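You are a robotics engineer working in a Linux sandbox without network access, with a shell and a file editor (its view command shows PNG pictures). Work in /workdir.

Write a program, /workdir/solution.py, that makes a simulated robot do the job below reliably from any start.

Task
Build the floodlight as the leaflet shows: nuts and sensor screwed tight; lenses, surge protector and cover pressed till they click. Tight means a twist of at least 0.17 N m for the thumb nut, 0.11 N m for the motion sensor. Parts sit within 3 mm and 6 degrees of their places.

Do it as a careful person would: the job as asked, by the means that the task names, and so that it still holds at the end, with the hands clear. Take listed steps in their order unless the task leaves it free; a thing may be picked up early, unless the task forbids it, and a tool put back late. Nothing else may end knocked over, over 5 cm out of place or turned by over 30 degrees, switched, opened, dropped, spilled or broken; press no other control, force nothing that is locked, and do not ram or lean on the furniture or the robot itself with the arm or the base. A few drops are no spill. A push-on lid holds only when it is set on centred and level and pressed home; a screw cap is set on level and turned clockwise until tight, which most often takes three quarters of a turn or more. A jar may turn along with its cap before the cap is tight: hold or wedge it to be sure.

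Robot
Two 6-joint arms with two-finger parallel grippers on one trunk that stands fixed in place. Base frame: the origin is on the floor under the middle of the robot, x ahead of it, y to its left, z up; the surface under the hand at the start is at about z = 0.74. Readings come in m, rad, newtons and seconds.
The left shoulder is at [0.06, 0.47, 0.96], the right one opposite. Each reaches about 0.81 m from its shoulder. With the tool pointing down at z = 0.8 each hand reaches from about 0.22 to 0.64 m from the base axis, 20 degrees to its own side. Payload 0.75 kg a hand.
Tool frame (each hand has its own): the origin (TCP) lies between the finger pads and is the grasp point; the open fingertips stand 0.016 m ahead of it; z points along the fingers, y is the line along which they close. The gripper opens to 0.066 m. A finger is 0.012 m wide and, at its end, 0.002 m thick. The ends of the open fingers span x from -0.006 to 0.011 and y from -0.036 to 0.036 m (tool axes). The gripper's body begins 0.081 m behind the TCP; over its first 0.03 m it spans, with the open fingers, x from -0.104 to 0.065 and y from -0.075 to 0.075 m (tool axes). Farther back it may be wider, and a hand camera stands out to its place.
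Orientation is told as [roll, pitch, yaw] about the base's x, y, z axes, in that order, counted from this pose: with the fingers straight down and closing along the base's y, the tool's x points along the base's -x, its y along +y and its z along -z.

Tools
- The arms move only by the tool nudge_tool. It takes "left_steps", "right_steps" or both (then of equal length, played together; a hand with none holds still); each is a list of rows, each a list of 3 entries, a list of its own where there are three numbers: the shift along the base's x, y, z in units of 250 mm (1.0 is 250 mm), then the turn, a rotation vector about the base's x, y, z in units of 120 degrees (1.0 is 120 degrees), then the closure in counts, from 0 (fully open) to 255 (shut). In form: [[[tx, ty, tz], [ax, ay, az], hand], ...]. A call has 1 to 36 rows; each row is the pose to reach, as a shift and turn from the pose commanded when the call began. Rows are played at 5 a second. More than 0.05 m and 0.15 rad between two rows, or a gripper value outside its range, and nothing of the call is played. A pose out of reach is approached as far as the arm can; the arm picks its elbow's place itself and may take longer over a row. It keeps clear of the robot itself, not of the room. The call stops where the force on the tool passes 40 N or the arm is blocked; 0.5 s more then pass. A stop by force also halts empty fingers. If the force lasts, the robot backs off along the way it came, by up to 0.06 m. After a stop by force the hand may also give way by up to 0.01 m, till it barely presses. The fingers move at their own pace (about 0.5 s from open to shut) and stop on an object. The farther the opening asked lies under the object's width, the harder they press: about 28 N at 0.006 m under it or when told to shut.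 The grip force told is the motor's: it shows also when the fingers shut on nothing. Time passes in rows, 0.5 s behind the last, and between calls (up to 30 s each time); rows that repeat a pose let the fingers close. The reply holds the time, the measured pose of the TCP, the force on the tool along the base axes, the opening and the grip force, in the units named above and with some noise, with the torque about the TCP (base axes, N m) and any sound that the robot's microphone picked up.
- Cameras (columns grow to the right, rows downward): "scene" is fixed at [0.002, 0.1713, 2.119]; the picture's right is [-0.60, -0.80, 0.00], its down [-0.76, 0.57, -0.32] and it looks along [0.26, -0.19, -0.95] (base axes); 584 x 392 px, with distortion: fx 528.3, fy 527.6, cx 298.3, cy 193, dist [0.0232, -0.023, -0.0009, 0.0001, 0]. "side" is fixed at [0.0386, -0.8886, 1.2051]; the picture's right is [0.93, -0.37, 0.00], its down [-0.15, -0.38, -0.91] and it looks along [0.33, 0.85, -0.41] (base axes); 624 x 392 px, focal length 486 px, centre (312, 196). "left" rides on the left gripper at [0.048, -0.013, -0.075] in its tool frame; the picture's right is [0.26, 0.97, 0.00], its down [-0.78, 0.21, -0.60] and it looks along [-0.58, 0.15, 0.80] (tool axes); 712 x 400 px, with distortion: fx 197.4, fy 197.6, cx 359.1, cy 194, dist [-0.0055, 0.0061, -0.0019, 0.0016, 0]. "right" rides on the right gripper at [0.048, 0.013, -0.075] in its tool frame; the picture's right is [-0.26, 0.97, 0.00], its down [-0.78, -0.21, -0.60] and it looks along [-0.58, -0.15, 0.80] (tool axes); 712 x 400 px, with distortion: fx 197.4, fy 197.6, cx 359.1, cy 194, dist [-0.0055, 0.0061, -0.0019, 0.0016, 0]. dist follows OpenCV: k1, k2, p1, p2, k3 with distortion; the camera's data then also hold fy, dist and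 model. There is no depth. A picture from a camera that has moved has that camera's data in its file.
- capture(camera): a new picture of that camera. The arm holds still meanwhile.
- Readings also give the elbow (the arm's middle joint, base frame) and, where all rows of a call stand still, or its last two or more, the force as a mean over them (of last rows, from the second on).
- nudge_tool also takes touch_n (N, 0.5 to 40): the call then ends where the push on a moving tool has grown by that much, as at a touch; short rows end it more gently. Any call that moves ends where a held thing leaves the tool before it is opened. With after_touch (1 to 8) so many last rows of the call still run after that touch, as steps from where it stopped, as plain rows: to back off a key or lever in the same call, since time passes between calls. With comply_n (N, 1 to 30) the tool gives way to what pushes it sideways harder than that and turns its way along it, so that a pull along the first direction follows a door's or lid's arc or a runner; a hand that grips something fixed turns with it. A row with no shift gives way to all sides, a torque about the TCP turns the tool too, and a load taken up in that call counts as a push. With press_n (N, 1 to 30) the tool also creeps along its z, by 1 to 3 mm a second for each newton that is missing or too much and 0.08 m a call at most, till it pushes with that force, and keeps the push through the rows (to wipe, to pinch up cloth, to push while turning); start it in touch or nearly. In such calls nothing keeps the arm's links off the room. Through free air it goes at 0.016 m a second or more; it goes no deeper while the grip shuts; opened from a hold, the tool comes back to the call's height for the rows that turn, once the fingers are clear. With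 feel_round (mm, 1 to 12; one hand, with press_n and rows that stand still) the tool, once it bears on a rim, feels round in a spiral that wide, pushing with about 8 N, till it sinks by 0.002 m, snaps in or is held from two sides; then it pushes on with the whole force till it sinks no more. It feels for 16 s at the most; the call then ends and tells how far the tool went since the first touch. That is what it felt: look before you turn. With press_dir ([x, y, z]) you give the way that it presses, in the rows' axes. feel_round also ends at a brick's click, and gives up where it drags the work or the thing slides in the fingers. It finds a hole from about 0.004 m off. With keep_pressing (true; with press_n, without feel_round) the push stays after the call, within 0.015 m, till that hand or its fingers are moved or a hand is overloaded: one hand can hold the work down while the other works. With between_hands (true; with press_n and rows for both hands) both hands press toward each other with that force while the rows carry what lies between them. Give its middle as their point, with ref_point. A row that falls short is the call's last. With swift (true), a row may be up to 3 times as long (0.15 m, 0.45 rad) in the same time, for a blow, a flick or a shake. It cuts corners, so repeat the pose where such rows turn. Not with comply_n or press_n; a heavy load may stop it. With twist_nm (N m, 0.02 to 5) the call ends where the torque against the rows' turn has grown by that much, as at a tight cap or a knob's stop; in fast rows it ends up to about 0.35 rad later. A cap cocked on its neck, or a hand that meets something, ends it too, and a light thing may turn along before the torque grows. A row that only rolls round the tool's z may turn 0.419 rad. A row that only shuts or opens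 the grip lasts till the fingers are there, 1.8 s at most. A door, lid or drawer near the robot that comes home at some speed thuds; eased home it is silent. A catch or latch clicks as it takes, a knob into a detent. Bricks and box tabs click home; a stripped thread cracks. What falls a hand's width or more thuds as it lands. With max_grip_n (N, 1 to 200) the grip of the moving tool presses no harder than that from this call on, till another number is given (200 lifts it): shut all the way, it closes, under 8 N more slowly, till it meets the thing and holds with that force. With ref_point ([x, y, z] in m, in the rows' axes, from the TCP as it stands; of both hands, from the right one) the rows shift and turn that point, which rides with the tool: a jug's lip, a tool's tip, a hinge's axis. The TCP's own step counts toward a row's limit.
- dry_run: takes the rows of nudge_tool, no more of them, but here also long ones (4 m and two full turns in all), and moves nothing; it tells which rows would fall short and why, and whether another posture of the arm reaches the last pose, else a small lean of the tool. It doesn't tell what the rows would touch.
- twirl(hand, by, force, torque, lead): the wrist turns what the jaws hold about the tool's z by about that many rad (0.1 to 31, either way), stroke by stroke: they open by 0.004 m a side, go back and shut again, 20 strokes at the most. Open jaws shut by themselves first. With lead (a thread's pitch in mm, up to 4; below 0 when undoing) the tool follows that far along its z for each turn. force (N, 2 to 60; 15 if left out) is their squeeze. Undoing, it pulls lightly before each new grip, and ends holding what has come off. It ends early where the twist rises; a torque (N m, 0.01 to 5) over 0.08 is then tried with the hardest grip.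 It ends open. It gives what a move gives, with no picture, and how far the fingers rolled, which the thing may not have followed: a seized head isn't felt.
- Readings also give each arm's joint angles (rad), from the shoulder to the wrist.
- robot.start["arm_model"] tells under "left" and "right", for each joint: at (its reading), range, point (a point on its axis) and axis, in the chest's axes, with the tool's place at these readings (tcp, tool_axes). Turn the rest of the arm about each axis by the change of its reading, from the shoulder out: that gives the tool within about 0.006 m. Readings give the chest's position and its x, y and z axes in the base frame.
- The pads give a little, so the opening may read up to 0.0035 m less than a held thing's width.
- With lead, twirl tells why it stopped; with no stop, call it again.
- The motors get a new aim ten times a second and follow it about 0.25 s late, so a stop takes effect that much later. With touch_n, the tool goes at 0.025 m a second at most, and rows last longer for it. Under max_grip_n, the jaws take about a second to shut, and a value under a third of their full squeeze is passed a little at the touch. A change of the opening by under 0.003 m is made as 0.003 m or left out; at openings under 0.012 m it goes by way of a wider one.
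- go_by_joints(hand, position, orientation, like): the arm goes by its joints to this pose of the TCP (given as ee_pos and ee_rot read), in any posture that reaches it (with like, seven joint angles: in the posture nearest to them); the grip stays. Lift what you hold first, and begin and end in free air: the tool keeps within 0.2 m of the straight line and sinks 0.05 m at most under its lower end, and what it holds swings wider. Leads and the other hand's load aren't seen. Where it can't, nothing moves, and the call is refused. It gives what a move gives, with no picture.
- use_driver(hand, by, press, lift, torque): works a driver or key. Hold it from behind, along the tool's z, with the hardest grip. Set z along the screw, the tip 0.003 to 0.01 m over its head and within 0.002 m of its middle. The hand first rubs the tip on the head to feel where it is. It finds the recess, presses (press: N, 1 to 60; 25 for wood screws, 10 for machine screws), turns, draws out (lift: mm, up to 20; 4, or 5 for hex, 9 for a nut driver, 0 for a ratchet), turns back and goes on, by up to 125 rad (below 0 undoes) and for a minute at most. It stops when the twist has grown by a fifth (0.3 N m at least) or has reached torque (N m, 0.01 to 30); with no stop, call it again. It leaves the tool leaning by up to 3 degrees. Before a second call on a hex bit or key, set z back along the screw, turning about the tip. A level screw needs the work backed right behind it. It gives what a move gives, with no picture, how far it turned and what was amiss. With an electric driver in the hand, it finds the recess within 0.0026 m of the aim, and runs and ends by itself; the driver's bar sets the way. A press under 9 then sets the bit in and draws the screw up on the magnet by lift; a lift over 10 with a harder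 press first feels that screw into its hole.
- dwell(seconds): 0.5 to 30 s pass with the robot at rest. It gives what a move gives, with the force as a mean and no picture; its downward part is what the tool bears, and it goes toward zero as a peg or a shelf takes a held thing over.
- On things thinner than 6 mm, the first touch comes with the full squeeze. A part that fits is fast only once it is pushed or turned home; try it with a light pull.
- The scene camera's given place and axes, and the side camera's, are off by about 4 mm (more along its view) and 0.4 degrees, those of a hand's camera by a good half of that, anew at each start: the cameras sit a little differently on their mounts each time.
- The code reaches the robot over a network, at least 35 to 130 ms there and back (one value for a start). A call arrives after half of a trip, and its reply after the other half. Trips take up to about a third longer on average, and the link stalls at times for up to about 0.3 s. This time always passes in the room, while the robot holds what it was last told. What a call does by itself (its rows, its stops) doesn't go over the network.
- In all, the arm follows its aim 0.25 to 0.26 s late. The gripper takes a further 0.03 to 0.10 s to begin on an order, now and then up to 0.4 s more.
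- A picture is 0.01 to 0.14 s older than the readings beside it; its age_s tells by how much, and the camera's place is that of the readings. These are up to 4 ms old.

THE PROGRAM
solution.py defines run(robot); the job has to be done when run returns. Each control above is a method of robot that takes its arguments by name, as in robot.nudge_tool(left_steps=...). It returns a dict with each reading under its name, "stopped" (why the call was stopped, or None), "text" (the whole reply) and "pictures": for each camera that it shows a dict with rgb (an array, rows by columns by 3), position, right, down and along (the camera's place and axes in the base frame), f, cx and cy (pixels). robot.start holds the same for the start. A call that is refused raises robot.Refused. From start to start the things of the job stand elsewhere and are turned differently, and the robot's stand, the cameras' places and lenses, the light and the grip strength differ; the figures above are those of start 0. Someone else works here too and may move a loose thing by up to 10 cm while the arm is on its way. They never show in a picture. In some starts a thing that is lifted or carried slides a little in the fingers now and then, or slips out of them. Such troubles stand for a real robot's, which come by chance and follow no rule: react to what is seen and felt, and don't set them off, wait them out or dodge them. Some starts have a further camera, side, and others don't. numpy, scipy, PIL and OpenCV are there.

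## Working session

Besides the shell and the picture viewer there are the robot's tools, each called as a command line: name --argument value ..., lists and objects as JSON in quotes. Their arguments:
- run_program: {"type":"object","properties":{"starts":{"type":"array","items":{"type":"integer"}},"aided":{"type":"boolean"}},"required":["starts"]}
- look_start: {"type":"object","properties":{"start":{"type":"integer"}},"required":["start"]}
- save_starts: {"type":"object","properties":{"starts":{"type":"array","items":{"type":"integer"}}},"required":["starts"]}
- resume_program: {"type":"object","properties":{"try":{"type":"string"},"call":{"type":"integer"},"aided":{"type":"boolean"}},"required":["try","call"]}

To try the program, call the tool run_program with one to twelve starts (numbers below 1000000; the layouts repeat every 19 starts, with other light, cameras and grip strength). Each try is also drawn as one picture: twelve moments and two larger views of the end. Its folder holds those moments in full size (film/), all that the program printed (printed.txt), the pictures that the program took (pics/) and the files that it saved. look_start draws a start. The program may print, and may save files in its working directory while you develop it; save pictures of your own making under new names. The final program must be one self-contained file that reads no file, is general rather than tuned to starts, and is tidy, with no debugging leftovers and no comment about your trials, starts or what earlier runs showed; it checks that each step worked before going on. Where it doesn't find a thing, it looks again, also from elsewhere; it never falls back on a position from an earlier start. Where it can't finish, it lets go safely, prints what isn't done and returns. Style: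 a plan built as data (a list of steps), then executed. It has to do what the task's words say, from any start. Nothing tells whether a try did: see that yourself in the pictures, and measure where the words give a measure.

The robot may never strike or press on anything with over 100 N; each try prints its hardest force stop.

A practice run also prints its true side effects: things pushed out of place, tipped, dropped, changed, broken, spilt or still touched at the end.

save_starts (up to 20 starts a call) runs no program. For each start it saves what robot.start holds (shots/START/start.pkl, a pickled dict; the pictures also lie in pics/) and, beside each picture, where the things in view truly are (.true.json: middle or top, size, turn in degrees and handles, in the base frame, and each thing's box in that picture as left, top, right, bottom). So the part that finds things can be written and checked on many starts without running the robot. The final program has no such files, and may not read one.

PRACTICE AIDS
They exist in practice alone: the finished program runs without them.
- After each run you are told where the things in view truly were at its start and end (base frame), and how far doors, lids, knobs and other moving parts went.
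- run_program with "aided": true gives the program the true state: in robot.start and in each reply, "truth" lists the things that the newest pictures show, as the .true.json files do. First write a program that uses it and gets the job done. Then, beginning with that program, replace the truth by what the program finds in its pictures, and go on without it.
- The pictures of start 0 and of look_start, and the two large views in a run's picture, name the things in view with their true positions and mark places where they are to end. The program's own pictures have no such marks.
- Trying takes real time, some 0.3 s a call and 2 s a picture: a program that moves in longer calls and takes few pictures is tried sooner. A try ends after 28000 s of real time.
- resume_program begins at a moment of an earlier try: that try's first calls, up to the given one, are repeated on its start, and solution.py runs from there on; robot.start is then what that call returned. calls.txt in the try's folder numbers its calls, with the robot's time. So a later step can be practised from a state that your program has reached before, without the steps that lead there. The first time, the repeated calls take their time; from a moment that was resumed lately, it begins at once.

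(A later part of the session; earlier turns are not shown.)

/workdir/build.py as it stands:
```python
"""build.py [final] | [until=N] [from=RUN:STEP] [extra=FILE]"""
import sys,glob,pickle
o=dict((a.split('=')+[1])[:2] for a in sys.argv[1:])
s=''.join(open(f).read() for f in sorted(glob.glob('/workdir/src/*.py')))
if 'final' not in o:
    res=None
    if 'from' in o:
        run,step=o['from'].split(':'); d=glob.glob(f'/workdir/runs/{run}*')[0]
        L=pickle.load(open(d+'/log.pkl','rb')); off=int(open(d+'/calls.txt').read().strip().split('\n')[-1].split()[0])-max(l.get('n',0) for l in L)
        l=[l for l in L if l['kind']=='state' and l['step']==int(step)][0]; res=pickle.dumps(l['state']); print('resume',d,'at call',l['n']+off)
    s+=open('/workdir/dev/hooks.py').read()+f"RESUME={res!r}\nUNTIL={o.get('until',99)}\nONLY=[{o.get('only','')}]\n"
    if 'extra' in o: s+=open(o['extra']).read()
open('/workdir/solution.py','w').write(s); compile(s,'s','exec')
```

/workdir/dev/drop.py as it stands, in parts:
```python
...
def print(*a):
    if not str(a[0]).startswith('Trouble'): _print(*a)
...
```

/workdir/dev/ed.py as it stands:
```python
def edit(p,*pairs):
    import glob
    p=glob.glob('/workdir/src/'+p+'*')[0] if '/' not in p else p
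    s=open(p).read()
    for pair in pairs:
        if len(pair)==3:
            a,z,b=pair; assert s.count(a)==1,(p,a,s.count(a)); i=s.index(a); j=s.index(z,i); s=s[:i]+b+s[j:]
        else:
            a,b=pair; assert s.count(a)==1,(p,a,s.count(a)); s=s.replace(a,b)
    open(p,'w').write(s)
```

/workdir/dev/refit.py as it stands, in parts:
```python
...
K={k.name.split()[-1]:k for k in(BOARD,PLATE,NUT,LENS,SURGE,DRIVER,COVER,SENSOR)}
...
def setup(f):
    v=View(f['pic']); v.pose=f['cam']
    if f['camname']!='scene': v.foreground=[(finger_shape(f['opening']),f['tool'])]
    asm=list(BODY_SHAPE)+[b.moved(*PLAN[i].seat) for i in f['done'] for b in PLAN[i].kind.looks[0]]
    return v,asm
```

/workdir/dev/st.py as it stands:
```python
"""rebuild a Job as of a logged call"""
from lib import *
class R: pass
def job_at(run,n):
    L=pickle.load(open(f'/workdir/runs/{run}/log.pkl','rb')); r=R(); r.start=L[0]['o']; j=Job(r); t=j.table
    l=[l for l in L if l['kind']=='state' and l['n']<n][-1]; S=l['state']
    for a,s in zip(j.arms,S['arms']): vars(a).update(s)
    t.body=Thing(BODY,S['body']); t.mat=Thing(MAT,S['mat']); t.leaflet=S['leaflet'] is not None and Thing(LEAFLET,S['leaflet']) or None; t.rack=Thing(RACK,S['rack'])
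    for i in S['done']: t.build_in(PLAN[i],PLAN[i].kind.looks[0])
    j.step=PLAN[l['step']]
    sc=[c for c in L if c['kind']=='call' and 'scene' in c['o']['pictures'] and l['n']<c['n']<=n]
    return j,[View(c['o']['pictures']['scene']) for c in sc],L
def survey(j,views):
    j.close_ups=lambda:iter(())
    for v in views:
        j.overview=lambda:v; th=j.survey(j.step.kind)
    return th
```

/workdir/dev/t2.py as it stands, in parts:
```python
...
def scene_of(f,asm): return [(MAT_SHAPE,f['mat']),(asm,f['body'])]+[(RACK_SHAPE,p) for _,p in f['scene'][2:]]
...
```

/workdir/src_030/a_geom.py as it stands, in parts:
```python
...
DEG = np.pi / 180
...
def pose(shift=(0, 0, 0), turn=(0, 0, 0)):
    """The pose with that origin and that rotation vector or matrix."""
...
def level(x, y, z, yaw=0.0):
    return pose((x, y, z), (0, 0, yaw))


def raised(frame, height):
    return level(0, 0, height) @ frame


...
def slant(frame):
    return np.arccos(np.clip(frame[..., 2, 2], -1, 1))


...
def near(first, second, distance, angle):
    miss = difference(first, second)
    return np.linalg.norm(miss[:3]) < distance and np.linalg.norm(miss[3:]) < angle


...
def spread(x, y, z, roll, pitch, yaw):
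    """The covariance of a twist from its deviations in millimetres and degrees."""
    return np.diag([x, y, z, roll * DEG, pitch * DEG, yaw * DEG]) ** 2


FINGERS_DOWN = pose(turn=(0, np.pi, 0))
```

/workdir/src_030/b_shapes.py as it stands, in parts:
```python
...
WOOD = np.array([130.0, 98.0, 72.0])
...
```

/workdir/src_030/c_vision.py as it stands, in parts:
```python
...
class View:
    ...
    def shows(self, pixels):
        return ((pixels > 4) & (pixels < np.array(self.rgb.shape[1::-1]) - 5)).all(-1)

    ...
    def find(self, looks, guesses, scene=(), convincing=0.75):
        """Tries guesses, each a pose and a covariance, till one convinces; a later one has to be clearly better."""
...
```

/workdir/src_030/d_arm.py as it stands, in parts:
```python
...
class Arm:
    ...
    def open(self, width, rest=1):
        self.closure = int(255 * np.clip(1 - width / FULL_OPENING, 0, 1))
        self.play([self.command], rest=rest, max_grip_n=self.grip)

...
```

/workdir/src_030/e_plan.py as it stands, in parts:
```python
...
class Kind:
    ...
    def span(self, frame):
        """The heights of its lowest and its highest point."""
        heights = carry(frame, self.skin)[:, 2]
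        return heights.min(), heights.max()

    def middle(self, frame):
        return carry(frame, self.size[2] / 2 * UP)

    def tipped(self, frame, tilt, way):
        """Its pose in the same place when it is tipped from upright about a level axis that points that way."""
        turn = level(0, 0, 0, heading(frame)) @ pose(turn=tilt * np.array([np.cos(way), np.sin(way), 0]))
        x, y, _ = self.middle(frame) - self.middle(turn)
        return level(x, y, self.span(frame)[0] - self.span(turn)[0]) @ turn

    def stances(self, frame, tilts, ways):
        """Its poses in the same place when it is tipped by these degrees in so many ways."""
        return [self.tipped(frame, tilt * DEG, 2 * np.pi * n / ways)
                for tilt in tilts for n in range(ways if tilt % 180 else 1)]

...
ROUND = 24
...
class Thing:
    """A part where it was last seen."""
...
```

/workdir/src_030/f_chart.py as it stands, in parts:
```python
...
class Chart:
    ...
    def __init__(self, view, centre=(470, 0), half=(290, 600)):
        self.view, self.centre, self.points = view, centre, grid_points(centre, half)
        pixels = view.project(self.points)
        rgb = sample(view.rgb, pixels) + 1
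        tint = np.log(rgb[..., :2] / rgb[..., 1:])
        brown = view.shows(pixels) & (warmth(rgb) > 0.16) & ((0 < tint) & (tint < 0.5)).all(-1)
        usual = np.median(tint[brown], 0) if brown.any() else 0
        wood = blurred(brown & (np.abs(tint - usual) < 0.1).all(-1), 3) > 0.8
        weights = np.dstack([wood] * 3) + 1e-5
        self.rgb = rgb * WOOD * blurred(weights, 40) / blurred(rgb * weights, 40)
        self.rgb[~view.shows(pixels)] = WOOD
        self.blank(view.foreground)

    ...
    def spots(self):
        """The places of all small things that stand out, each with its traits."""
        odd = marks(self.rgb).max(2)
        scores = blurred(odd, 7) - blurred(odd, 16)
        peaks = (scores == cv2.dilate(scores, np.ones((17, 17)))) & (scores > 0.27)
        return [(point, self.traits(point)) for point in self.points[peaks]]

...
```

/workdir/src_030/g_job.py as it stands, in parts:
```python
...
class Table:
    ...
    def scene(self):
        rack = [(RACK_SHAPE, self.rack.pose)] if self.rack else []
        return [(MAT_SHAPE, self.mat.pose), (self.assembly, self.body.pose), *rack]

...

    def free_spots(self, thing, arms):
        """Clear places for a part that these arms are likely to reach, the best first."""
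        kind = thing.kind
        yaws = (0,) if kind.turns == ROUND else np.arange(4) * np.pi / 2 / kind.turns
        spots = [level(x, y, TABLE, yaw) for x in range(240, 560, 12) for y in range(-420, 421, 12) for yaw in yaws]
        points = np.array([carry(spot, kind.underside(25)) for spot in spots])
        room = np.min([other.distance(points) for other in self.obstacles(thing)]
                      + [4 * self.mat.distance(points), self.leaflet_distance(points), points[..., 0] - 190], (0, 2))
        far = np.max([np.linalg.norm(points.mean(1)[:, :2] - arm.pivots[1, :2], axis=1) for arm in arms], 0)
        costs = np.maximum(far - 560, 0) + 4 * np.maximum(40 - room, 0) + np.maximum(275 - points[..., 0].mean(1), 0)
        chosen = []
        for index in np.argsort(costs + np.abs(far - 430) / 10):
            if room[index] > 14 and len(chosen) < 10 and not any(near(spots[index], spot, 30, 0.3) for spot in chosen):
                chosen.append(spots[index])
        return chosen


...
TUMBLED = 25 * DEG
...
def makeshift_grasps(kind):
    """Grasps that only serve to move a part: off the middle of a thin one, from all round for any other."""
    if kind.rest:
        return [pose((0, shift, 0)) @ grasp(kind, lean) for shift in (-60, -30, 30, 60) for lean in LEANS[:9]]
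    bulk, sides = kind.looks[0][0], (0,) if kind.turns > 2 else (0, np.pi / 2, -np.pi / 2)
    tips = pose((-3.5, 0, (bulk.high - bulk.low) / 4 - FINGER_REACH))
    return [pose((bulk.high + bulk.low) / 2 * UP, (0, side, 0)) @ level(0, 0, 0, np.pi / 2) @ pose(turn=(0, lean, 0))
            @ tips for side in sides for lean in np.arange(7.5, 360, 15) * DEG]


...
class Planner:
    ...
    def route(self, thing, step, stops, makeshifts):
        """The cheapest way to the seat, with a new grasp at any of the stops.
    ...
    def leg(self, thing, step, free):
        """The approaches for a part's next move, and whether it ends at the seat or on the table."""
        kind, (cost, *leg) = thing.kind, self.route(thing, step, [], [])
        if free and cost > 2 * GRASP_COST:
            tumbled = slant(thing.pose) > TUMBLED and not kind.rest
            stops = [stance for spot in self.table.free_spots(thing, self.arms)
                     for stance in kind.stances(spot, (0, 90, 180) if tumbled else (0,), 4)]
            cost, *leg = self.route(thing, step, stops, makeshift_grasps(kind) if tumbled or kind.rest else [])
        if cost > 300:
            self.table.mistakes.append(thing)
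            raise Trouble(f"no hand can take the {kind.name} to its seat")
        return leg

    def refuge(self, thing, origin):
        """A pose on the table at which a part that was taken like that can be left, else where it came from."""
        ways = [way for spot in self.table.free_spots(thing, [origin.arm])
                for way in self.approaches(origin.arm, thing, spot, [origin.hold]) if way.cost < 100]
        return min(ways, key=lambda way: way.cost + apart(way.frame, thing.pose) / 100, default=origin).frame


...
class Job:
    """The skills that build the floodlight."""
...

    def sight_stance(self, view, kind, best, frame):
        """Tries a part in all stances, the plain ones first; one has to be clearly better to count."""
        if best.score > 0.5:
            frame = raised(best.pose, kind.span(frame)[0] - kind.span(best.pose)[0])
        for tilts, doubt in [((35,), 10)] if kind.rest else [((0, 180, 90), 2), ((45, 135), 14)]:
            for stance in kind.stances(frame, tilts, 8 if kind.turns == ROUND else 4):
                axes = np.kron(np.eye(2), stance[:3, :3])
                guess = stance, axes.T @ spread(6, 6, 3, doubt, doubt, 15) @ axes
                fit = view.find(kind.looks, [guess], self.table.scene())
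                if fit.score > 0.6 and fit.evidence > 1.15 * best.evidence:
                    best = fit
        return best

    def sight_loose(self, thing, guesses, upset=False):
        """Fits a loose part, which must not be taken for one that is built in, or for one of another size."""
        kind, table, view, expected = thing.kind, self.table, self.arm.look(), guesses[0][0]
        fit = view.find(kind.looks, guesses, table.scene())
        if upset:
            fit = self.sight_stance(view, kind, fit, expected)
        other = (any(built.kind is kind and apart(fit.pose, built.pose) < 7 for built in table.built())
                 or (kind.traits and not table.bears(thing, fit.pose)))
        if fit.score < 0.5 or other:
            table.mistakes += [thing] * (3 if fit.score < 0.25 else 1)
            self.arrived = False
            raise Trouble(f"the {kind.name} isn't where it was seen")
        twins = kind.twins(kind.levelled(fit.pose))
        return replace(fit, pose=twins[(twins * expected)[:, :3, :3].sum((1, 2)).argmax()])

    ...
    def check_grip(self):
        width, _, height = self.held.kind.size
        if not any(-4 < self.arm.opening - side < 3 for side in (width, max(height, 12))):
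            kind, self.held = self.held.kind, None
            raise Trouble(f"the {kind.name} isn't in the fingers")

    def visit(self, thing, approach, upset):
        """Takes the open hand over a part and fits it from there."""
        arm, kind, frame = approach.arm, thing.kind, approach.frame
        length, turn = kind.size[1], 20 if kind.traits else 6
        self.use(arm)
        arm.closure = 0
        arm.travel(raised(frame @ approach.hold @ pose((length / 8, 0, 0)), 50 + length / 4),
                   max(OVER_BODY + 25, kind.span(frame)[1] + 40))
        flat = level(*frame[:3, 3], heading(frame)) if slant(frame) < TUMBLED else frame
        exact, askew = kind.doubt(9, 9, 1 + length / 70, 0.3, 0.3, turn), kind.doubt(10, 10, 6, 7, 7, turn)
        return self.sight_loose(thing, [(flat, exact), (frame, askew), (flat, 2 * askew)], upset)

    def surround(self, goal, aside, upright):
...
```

```bash
cd /workdir/dev && cat t5.py; echo ----; cat t3.py; echo ----; cat refit.py; ls -la ../v | head -20; df -h /workdir | tail -1
```

```text
"""all stance hypotheses on logged visits -> v/hypK.pkl"""
from t2 import *
V=load(); k=int(sys.argv[1]); out={}
if len(sys.argv)>2: out={t:h for t,h in pickle.load(open(f'/workdir/v/hyp{k}.pkl','rb')).items()}
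for f in V[k::2]:
    if len(sys.argv)>2 and f['name'] not in sys.argv[2:]: continue
    v,asm=setup(f); kind=K[f['name']]; sc=scene_of(f,asm); t=time.time(); frame=f['frame']; turn=20 if kind.traits else 6
    askew=kind.doubt(10,10,6,7,7,turn)
    fit=v.find(kind.looks,[(frame,kind.doubt(9,9,1+kind.size[1]/70,.3,.3,turn)),(frame,askew),(frame,2*askew)],sc)
    R=[(-1,fit.pose,fit.score,fit.edges)]
    base=level(*kind.middle(fit.pose)[:2],frame[2,3],heading(fit.pose)) if fit.score>.5 else frame
    for tilts,d in (((0,90,180),2),((45,135),14)):
        for g in kind.stances(base,tilts,8 if kind.turns==ROUND else 4):
            T=np.kron(np.eye(2),g[:3,:3]); o=v.find(kind.looks,[(g,T.T@spread(6,6,3,d,d,15)@T)],sc); R.append((round(slant(g)/DEG),o.pose,o.score,o.edges))
    out[f['tag']]=(f['name'],f['true']['tilt'],f['true']['at'],R,time.time()-t)
pickle.dump(out,open(f'/workdir/v/hyp{k}.pkl','wb'))
----
from refit import *
H={}; [H.update(pickle.load(open(f'/workdir/v/hyp{k}.pkl','rb'))) for k in (0,1)]
print(len(H),np.mean([h[-1] for h in H.values()]))
show=float(sys.argv[1]) if len(sys.argv)>1 else .5
for c in (.3,.4,.5,.6,.7):
    bad=[]; ev=lambda r:(r[2]-c)*r[3]
    for tag,(name,tilt,at,R,_) in sorted(H.items(),key=lambda x:x[1][:2]):
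        b=max((r for r in R if r[0]%90==0),key=ev); h=K[name].size[2]/2
        if b[2]<.8: b=max(R[1:],key=ev)
        wrong=abs(slant(b[1])/DEG-tilt)>20 or np.linalg.norm(carry(b[1],(0,0,h))-at)>9; bad+=[tag]*int(wrong)
        if c==show and (wrong or name in sys.argv[2:]): print('X' if wrong else ' ',f"{tag} {name} {tilt}->{slant(b[1])/DEG:.0f} d{np.linalg.norm(carry(b[1],(0,0,h))-at):.0f} first {R[0][2]:.2f} |",*[f"{t}:{max((r for r in R if r[0]==t),key=ev)[2]:.2f}/{max(ev(r) for r in R if r[0]==t):.0f}" for t in (0,90,180,45,135)])
    print(c,len(bad))
----
"""helpers to fit logged pictures again"""
import sys; sys.path.insert(0,'/workdir/dev')
from lib import *
import lib
K={k.name.split()[-1]:k for k in(BOARD,PLATE,NUT,LENS,SURGE,DRIVER,COVER,SENSOR)}
def cases(run,name,why):
    for d in sorted(glob.glob(f'/workdir/runs/{run}*')):
        L=pickle.load(open(d+'/log.pkl','rb')); C={l['n']:l for l in L if l['kind']=='call'}
        for f in L:
            if f['kind']=='fit' and f['shape'].split('/')[0]==name and why in f['why']:
                cam,p=list(C[f['n']]['o']['pictures'].items())[0]
                yield dict(f,tag=d.split('start')[1]+':%d'%f['n'],pic=p,camname=cam,truth=C[f['n']]['o'].get('truth',[]))
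def setup(f):
    v=View(f['pic']); v.pose=f['cam']
    if f['camname']!='scene': v.foreground=[(finger_shape(f['opening']),f['tool'])]
    asm=list(BODY_SHAPE)+[b.moved(*PLAN[i].seat) for i in f['done'] for b in PLAN[i].kind.looks[0]]
    return v,asm
total 466588
drwxr-xr-x  2 agent agent      4096 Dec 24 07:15 .
drwxr-xr-x 13 agent agent      4096 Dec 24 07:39 ..
-rw-r--r--  1 agent agent    919004 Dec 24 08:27 a.png
-rw-r--r--  1 agent agent    431031 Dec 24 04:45 b.png
-rw-r--r--  1 agent agent    581017 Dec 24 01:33 ba1.pkl
-rw-r--r--  1 agent agent     12408 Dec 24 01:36 ba2.pkl
-rw-r--r--  1 agent agent     45531 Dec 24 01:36 err1.pkl
-rw-r--r--  1 agent agent    224423 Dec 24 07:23 hyp0.pkl
-rw-r--r--  1 agent agent    229257 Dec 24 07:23 hyp1.pkl
-rw-r--r--  1 agent agent 291169700 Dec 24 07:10 visits028.pkl
-rw-r--r--  1 agent agent 184135775 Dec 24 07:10 visits029.pkl
/dev/vda        252G   12G   70G  15% /
```

```bash
cd /workdir/dev && cat t2.py | head -30; python3 - <<'E'
from ed import edit
edit('g',
('    def sight_stance(self','    def sight_loose(','''    def sight_stance(self, view, kind, first, frame):
        """Tries a part in all stances; the less likely one is, the more evidence it needs."""
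        if first.score > 0.5:
            frame = raised(first.pose, kind.span(frame)[0] - kind.span(first.pose)[0])
        rated, ways = [(1.1 * first.evidence, first)], 8 if kind.turns == ROUND else 4
        trials = [((35,), 10, 0.87)] if kind.rest else [((0,), 2, 0.95), ((180, 90), 2, 0.87), ((45, 135), 14, 0.76)]
        trials = [(stance, doubt, odds) for tilts, doubt, odds in trials for stance in kind.stances(frame, tilts, ways)]
        for (stance, doubt, odds), shape in itertools.product([(frame, 1, 1.0), *trials], kind.looks):
            axes = np.kron(np.eye(2), stance[:3, :3])
            fit = view.fit(shape, stance, axes.T @ spread(6, 6, 3, doubt, doubt, 15) @ axes, self.table.scene())
            rated.append((odds * fit.evidence * (fit.score > 0.6), fit))
        return max(rated, key=lambda pair: pair[0])[1]

'''),
('''        return self.sight_loose(thing, [(flat, exact), (frame, askew), (flat, 2 * askew)], upset)
''','''        guesses = [(flat, exact), (frame, askew)][::-1 if 5 * DEG < slant(frame) < TUMBLED else 1]
        return self.sight_loose(thing, [*guesses, (flat, 2 * askew)], upset)
'''),
('''        width, _, height = self.held.kind.size
        if not any(-4 < self.arm.opening - side < 3 for side in (width, max(height, 12))):
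''','''        width, _, height = self.held.kind.size
        least, most = (width - 4, width + 3) if abs(self.held.pose[1, 2]) < 0.7 else (0.6 * height, height + 3)
        if not least < self.arm.opening < most:
'''),
('''    bulk, sides = kind.looks[0][0], (0,) if kind.turns > 2 else (0, np.pi / 2, -np.pi / 2)
''','''    bulk, sides = kind.looks[0][0], np.array([0] if kind.turns > 2 else [0, 10, -10, 90, -90]) * DEG
'''),
('''            stops = [stance for spot in self.table.free_spots(thing, self.arms)
                     for stance in kind.stances(spot, (0, 90, 180) if tumbled else (0,), 4)]
            cost, *leg = self.route(thing, step, stops, makeshift_grasps(kind) if tumbled or kind.rest else [])
''','''            stops = self.table.free_spots(thing, self.arms, 10)
            if tumbled:
                stops = stops[:4] + [spot for arm in self.arms for spot in self.table.free_spots(thing, [arm], 4, 90)]
                stops = [stance for spot in stops for stance in kind.stances(spot, (0, 90, 180), 4)]
            cost, *leg = self.route(thing, step, stops, makeshift_grasps(kind) if tumbled or kind.turns == 2 else [])
'''),
('''    def free_spots(self, thing, arms):
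        """Clear places for a part that these arms are likely to reach, the best first."""
''','''    def free_spots(self, thing, arms, count, margin=40):
        """So many clear places for a part that these arms are likely to reach, the best first."""
'''),
('''        costs = np.maximum(far - 560, 0) + 4 * np.maximum(40 - room, 0) + np.maximum(275 - points[..., 0].mean(1), 0)
''','''        costs = np.maximum([far - 560, 4 * (margin - room), 235 + margin - points[..., 0].mean(1)], 0).sum(0)
'''),
('''            if room[index] > 14 and len(chosen) < 10 and not any(near(spots[index], spot, 30, 0.3) for spot in chosen):
''','''            if room[index] > 14 and len(chosen) < count and not any(near(spots[index], at, 30, 0.3) for at in chosen):
'''),
('self.table.free_spots(thing, [origin.arm])','self.table.free_spots(thing, [origin.arm], 10)'),
)
edit('f',('''        self.rgb[~view.shows(pixels)] = WOOD
''','''        self.rgb[~np.pad(view.shows(pixels)[6:-6, 6:-6], 6)] = WOOD
'''))
E
cat > p3.py <<'E'
from st import *
import time
for run,n,tilt,yaw in (('030_start74',1000,0,None),('030_start73',869,0,None),('030_start75',861,180,-42),('030_start73',823,180,-36),('030_start76',835,90,None),('030_start76',835,-90,None),('030_start78',1078,180,None)):
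    j,V,L=job_at(run,n); th=survey(j,V); k=th.kind; t=j.table; s=j.step
    if yaw: th.pose=level(*th.pose[:3,3],yaw*DEG)
    if tilt: th.pose=k.tipped(th.pose,tilt*DEG,np.pi/2)
    w='%s %s %s'%(run,k.name,tilt); t.loose.remove(th); t0=time.time()
    for _ in range(8):
        t.loose.append(th)
        try: a,b,last=j.planner.leg(th,s,True)
        except Trouble as e: w+=' '+str(e); last=True; t.loose.remove(th); break
        t.loose.remove(th); w+=' | %s %d>%d(%d,%d) t%d %s'%(a.arm.name[0],round(slant(a.frame@a.hold@FINGERS_DOWN)/DEG),round(slant(b.frame@b.hold@FINGERS_DOWN)/DEG),a.cost,b.cost,round(slant(b.frame)/DEG),b.frame[:2,3].round())
        if last: break
        th=Thing(s.kind,b.frame)
    print('  ',w,'%.1fs'%(time.time()-t0))
E
python3 p3.py
```

```text
"""all orientation hypotheses on logged visits -> v/hyp_PART.pkl"""
from refit import *
import time
def scene_of(f,asm): return [(MAT_SHAPE,f['mat']),(asm,f['body'])]+[(RACK_SHAPE,p) for _,p in f['scene'][2:]]
def load():
    V=[dict(f,tag=r[1:]+'/'+f['tag']) for r in ('028','029') for f in pickle.load(open(f'/workdir/v/visits{r}.pkl','rb')) if f['true']]
    out=[];seen=set();n={}
    for f in V:
        key=(f['tag'].split(':')[0],f['name'],f['true']['tilt'],tuple((f['frame'][:2,3]/30).round()))
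        if key in seen or f['name'] in('board','plate'): continue
        seen.add(key); c=(f['name'],f['true']['tilt']); n[c]=n.get(c,0)+1
        if n[c]<=(14 if f['name']=='lens' else 6): out.append(f)
    return out
if __name__=='__main__':
    V=load(); k=int(sys.argv[1]); out={}
    for f in V[k::2]:
        if len(sys.argv)>2 and f['name'] not in sys.argv[2:]: continue
        v,asm=setup(f); kind=K[f['name']]; sc=scene_of(f,asm); t=time.time(); h=kind.size[2]/2
        mid=level(*f['frame'][:3,3]+(0,0,h),heading(f['frame'])); R=[]
        rnd=kind.turns==ROUND
        looks=kind.looks[:1] if kind is not DRIVER else kind.looks
        if kind is SURGE: looks=[looks[0]+[Block((x,0),(2.2,8),(24,24.1),(170,190,220)) for x in(-3.6,3.6)]]
        for tilt in (0,45,90,135,180):
            for az in (range(0,360,45 if rnd else 90) if tilt%180 else (0,)):
                for spin in ((0,) if rnd else (0,90)):
                    g=mid@level(0,0,0,az*DEG)@pose(turn=(tilt*DEG,0,0))@level(0,0,-h,spin*DEG)
                    fit=v.find(looks,[(g,kind.doubt(7,7,7,13,13,15))],sc); R.append(((tilt,az,spin),fit.pose,fit.score,fit.edges))
        out[f['tag']]=(f['name'],f['true']['tilt'],f['true']['at'],R,time.time()-t)
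    pickle.dump(out,open(f'/workdir/v/hyp{k}.pkl','wb'))
   030_start74 gear cover 0 | r 12>12(3,3) t0 [276.   0.] | l 8>8(2,3) t0 [466.  43.] 0.7s
   030_start73 lamp driver 0 no hand can take the lamp driver to its seat 0.8s
   030_start75 surge protector 180 | r 8>8(2,2) t180 [ 492. -420.] | r 53>37(12,8) t90 [ 497. -409.] | r 52>37(12,12) t0 [276.   0.] | l 0>0(0,1) t0 [466.  91.] 5.5s
   030_start73 surge protector 180 | r 37>52(15,12) t90 [ 487. -431.] | r 8>8(3,1) t90 [ 481. -425.] | r 37>52(9,12) t0 [ 492. -420.] | r 4>4(1,2) t0 [457. -53.] 5.8s
   030_start76 gear cover 90 | r 8>8(1,3) t90 [ 457. -347.] | r 52>38(12,8) t90 [ 468. -351.] | r 52>39(12,8) t0 [276.  72.] | l 8>8(2,3) t0 [455.  37.] 8.6s
   030_start76 gear cover -90 | r 8>8(1,3) t90 [ 479. -325.] | r 53>37(12,8) t90 [ 457. -325.] | r 52>39(12,8) t0 [276.  72.] | l 8>8(2,3) t0 [455.  37.] 8.4s
   030_start78 gear cover 180 | r 39>52(8,12) t90 [ 457. -325.] | r 52>38(12,8) t0 [264.  96.] | l 0>0(0,1) t0 [454. 131.] 5.6s
```

```bash
cd /workdir/dev && python3 tum.py 030 | tail -c 300; cat > t6.py <<'E'
"""Job.sight_stance on logged visits"""
from t2 import *
def load():
    V=[dict(f,tag=r[1:]+'/'+f['tag']) for r in ('028','029','030') for f in pickle.load(open(f'/workdir/v/visits{r}.pkl','rb')) if f['true'] and slant(f['frame'])<.4]
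    out=[];seen=set();n={}
    for f in V[::-1]:
        key=(f['tag'].split(':')[0],f['name'],f['true']['tilt'],tuple((f['frame'][:2,3]/30).round()))
        if (key in seen and f['name']!='protector') or f['name'] in('board','plate'): continue
        seen.add(key); c=(f['name'],f['true']['tilt']); n[c]=n.get(c,0)+1
        if n[c]<=(20 if f['name'] in('lens','protector') else 8): out.append(f)
    return out
class S: pass
V=load(); k=int(sys.argv[1])
for f in V[k::2]:
    if len(sys.argv)>2 and f['name'] not in sys.argv[2:]: continue
    v,asm=setup(f); kind=K[f['name']]; sc=scene_of(f,asm); t=time.time(); frame=f['frame']; turn=20 if kind.traits else 6
    askew=kind.doubt(10,10,6,7,7,turn); j=S(); j.table=S(); j.table.scene=lambda:sc
    fit=v.find(kind.looks,[(frame,kind.doubt(9,9,1+kind.size[1]/70,.3,.3,turn)),(frame,askew),(frame,2*askew)],sc)
    b=Job.sight_stance(j,v,kind,fit,frame); tilt=f['true']['tilt']; d=np.linalg.norm(kind.middle(b.pose)-f['true']['at'])
    print('X' if abs(slant(b.pose)/DEG-tilt)>20 or d>9 else '.',f['name'],tilt,'->%.0f'%(slant(b.pose)/DEG),f['tag'],'d%.0f %.2f/%.0f %.2f/%.0f %.0fs'%(d,fit.score,fit.evidence,b.score,b.evidence,time.time()-t),flush=True)
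E
export OMP_NUM_THREADS=1 OPENBLAS_NUM_THREADS=1; (python3 t6.py 0 > ../v/t0.txt & python3 t6.py 1 > ../v/t1.txt; wait); cat ../v/t[01].txt | awk '{n[$2" "$3]++; if($1=="X")x[$2" "$3]++} END{for(k in n) printf "%s: %d/%d, ",k,x[k],n[k]}'; echo; grep -h ^X ../v/t[01].txt | sort
```

```text
over None 0.19 | 78:1235 sensor None 0.21 | 78:1242 sensor None 0.15 | 79:470 lens None 0.00 | 79:520 lens 90 0.59 | 79:542 lens 90 0.75 | 79:709 lens 90 0.70 | 79:740 lens 90 0.56 | 79:743 lens 90 0.72 | 79:763 lens 90 0.53 | 79:766 lens 90 0.74 | 79:785 lens 90 0.75 | 79:1091 sensor 90 0.37 | 424
nut 62: 0/1, nut 173: 0/1, nut 44: 0/1, protector 90: 7/8, protector 0: 0/20, nut 90: 1/4, driver 6: 0/2, lens 141: 1/1, cover 180: 0/3, lens 51: 1/1, cover 154: 0/1, lens 135: 1/1, cover 90: 0/3, lens 180: 1/20, cover 0: 0/8, sensor 0: 0/8, lens 145: 1/1, cover 1: 0/1, lens 35: 0/1, lens 17: 0/1, driver 79: 2/2, lens 54: 0/1, lens 90: 2/12, lens 0: 2/20, lens 55: 0/1, driver 0: 0/8, driver 14: 0/1, cover 4: 0/1, lens 2: 0/1, protector 14: 0/1, cover 11: 0/1, nut 171: 0/1, driver 3: 0/2, lens 76: 0/2, driver 180: 0/1, nut 180: 0/4, sensor 127: 0/1, nut 60: 0/1, nut 16: 0/1, sensor 90: 0/2, driver 4: 0/1, nut 0: 0/8, 
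X driver 79 ->100 28/9:1222 d1 0.55/9 0.84/46 12s
X driver 79 ->99 28/9:1230 d1 0.56/6 0.95/63 11s
X lens 0 ->48 30/78:564 d5 0.90/8 0.98/14 3s
X lens 0 ->54 30/79:497 d4 0.89/8 0.99/13 3s
X lens 135 ->0 28/10:481 d3 0.85/10 0.85/10 3s
X lens 141 ->89 28/19:603 d4 0.95/8 0.77/11 4s
X lens 145 ->10 28/19:509 d2 0.85/10 0.85/10 3s
X lens 180 ->0 28/7:594 d3 0.81/9 0.92/12 3s
X lens 51 ->90 30/76:469 d3 0.72/6 0.69/10 3s
X lens 90 ->0 30/79:709 d25 0.70/7 0.70/7 3s
X lens 90 ->91 30/78:560 d26 0.68/5 0.65/7 3s
X nut 90 ->0 28/7:422 d15 0.28/0 0.28/0 9s
X protector 90 ->179 28/3:1070 d2 0.81/25 1.00/35 13s
X protector 90 ->179 28/3:912 d1 0.79/21 1.00/31 13s
X protector 90 ->179 28/3:986 d2 0.72/15 0.96/25 14s
X protector 90 ->180 28/3:1028 d1 0.79/21 1.00/31 13s
X protector 90 ->180 28/3:950 d2 0.81/25 1.00/35 14s
X protector 90 ->180 30/73:825 d3 0.79/23 0.99/34 13s
X protector 90 ->180 30/73:832 d3 0.77/22 0.99/34 14s
```

```bash
cd /workdir && python3 build.py && rm -rf src_024 src_027 && cp -r src src_031
```

```text
(no output)
```

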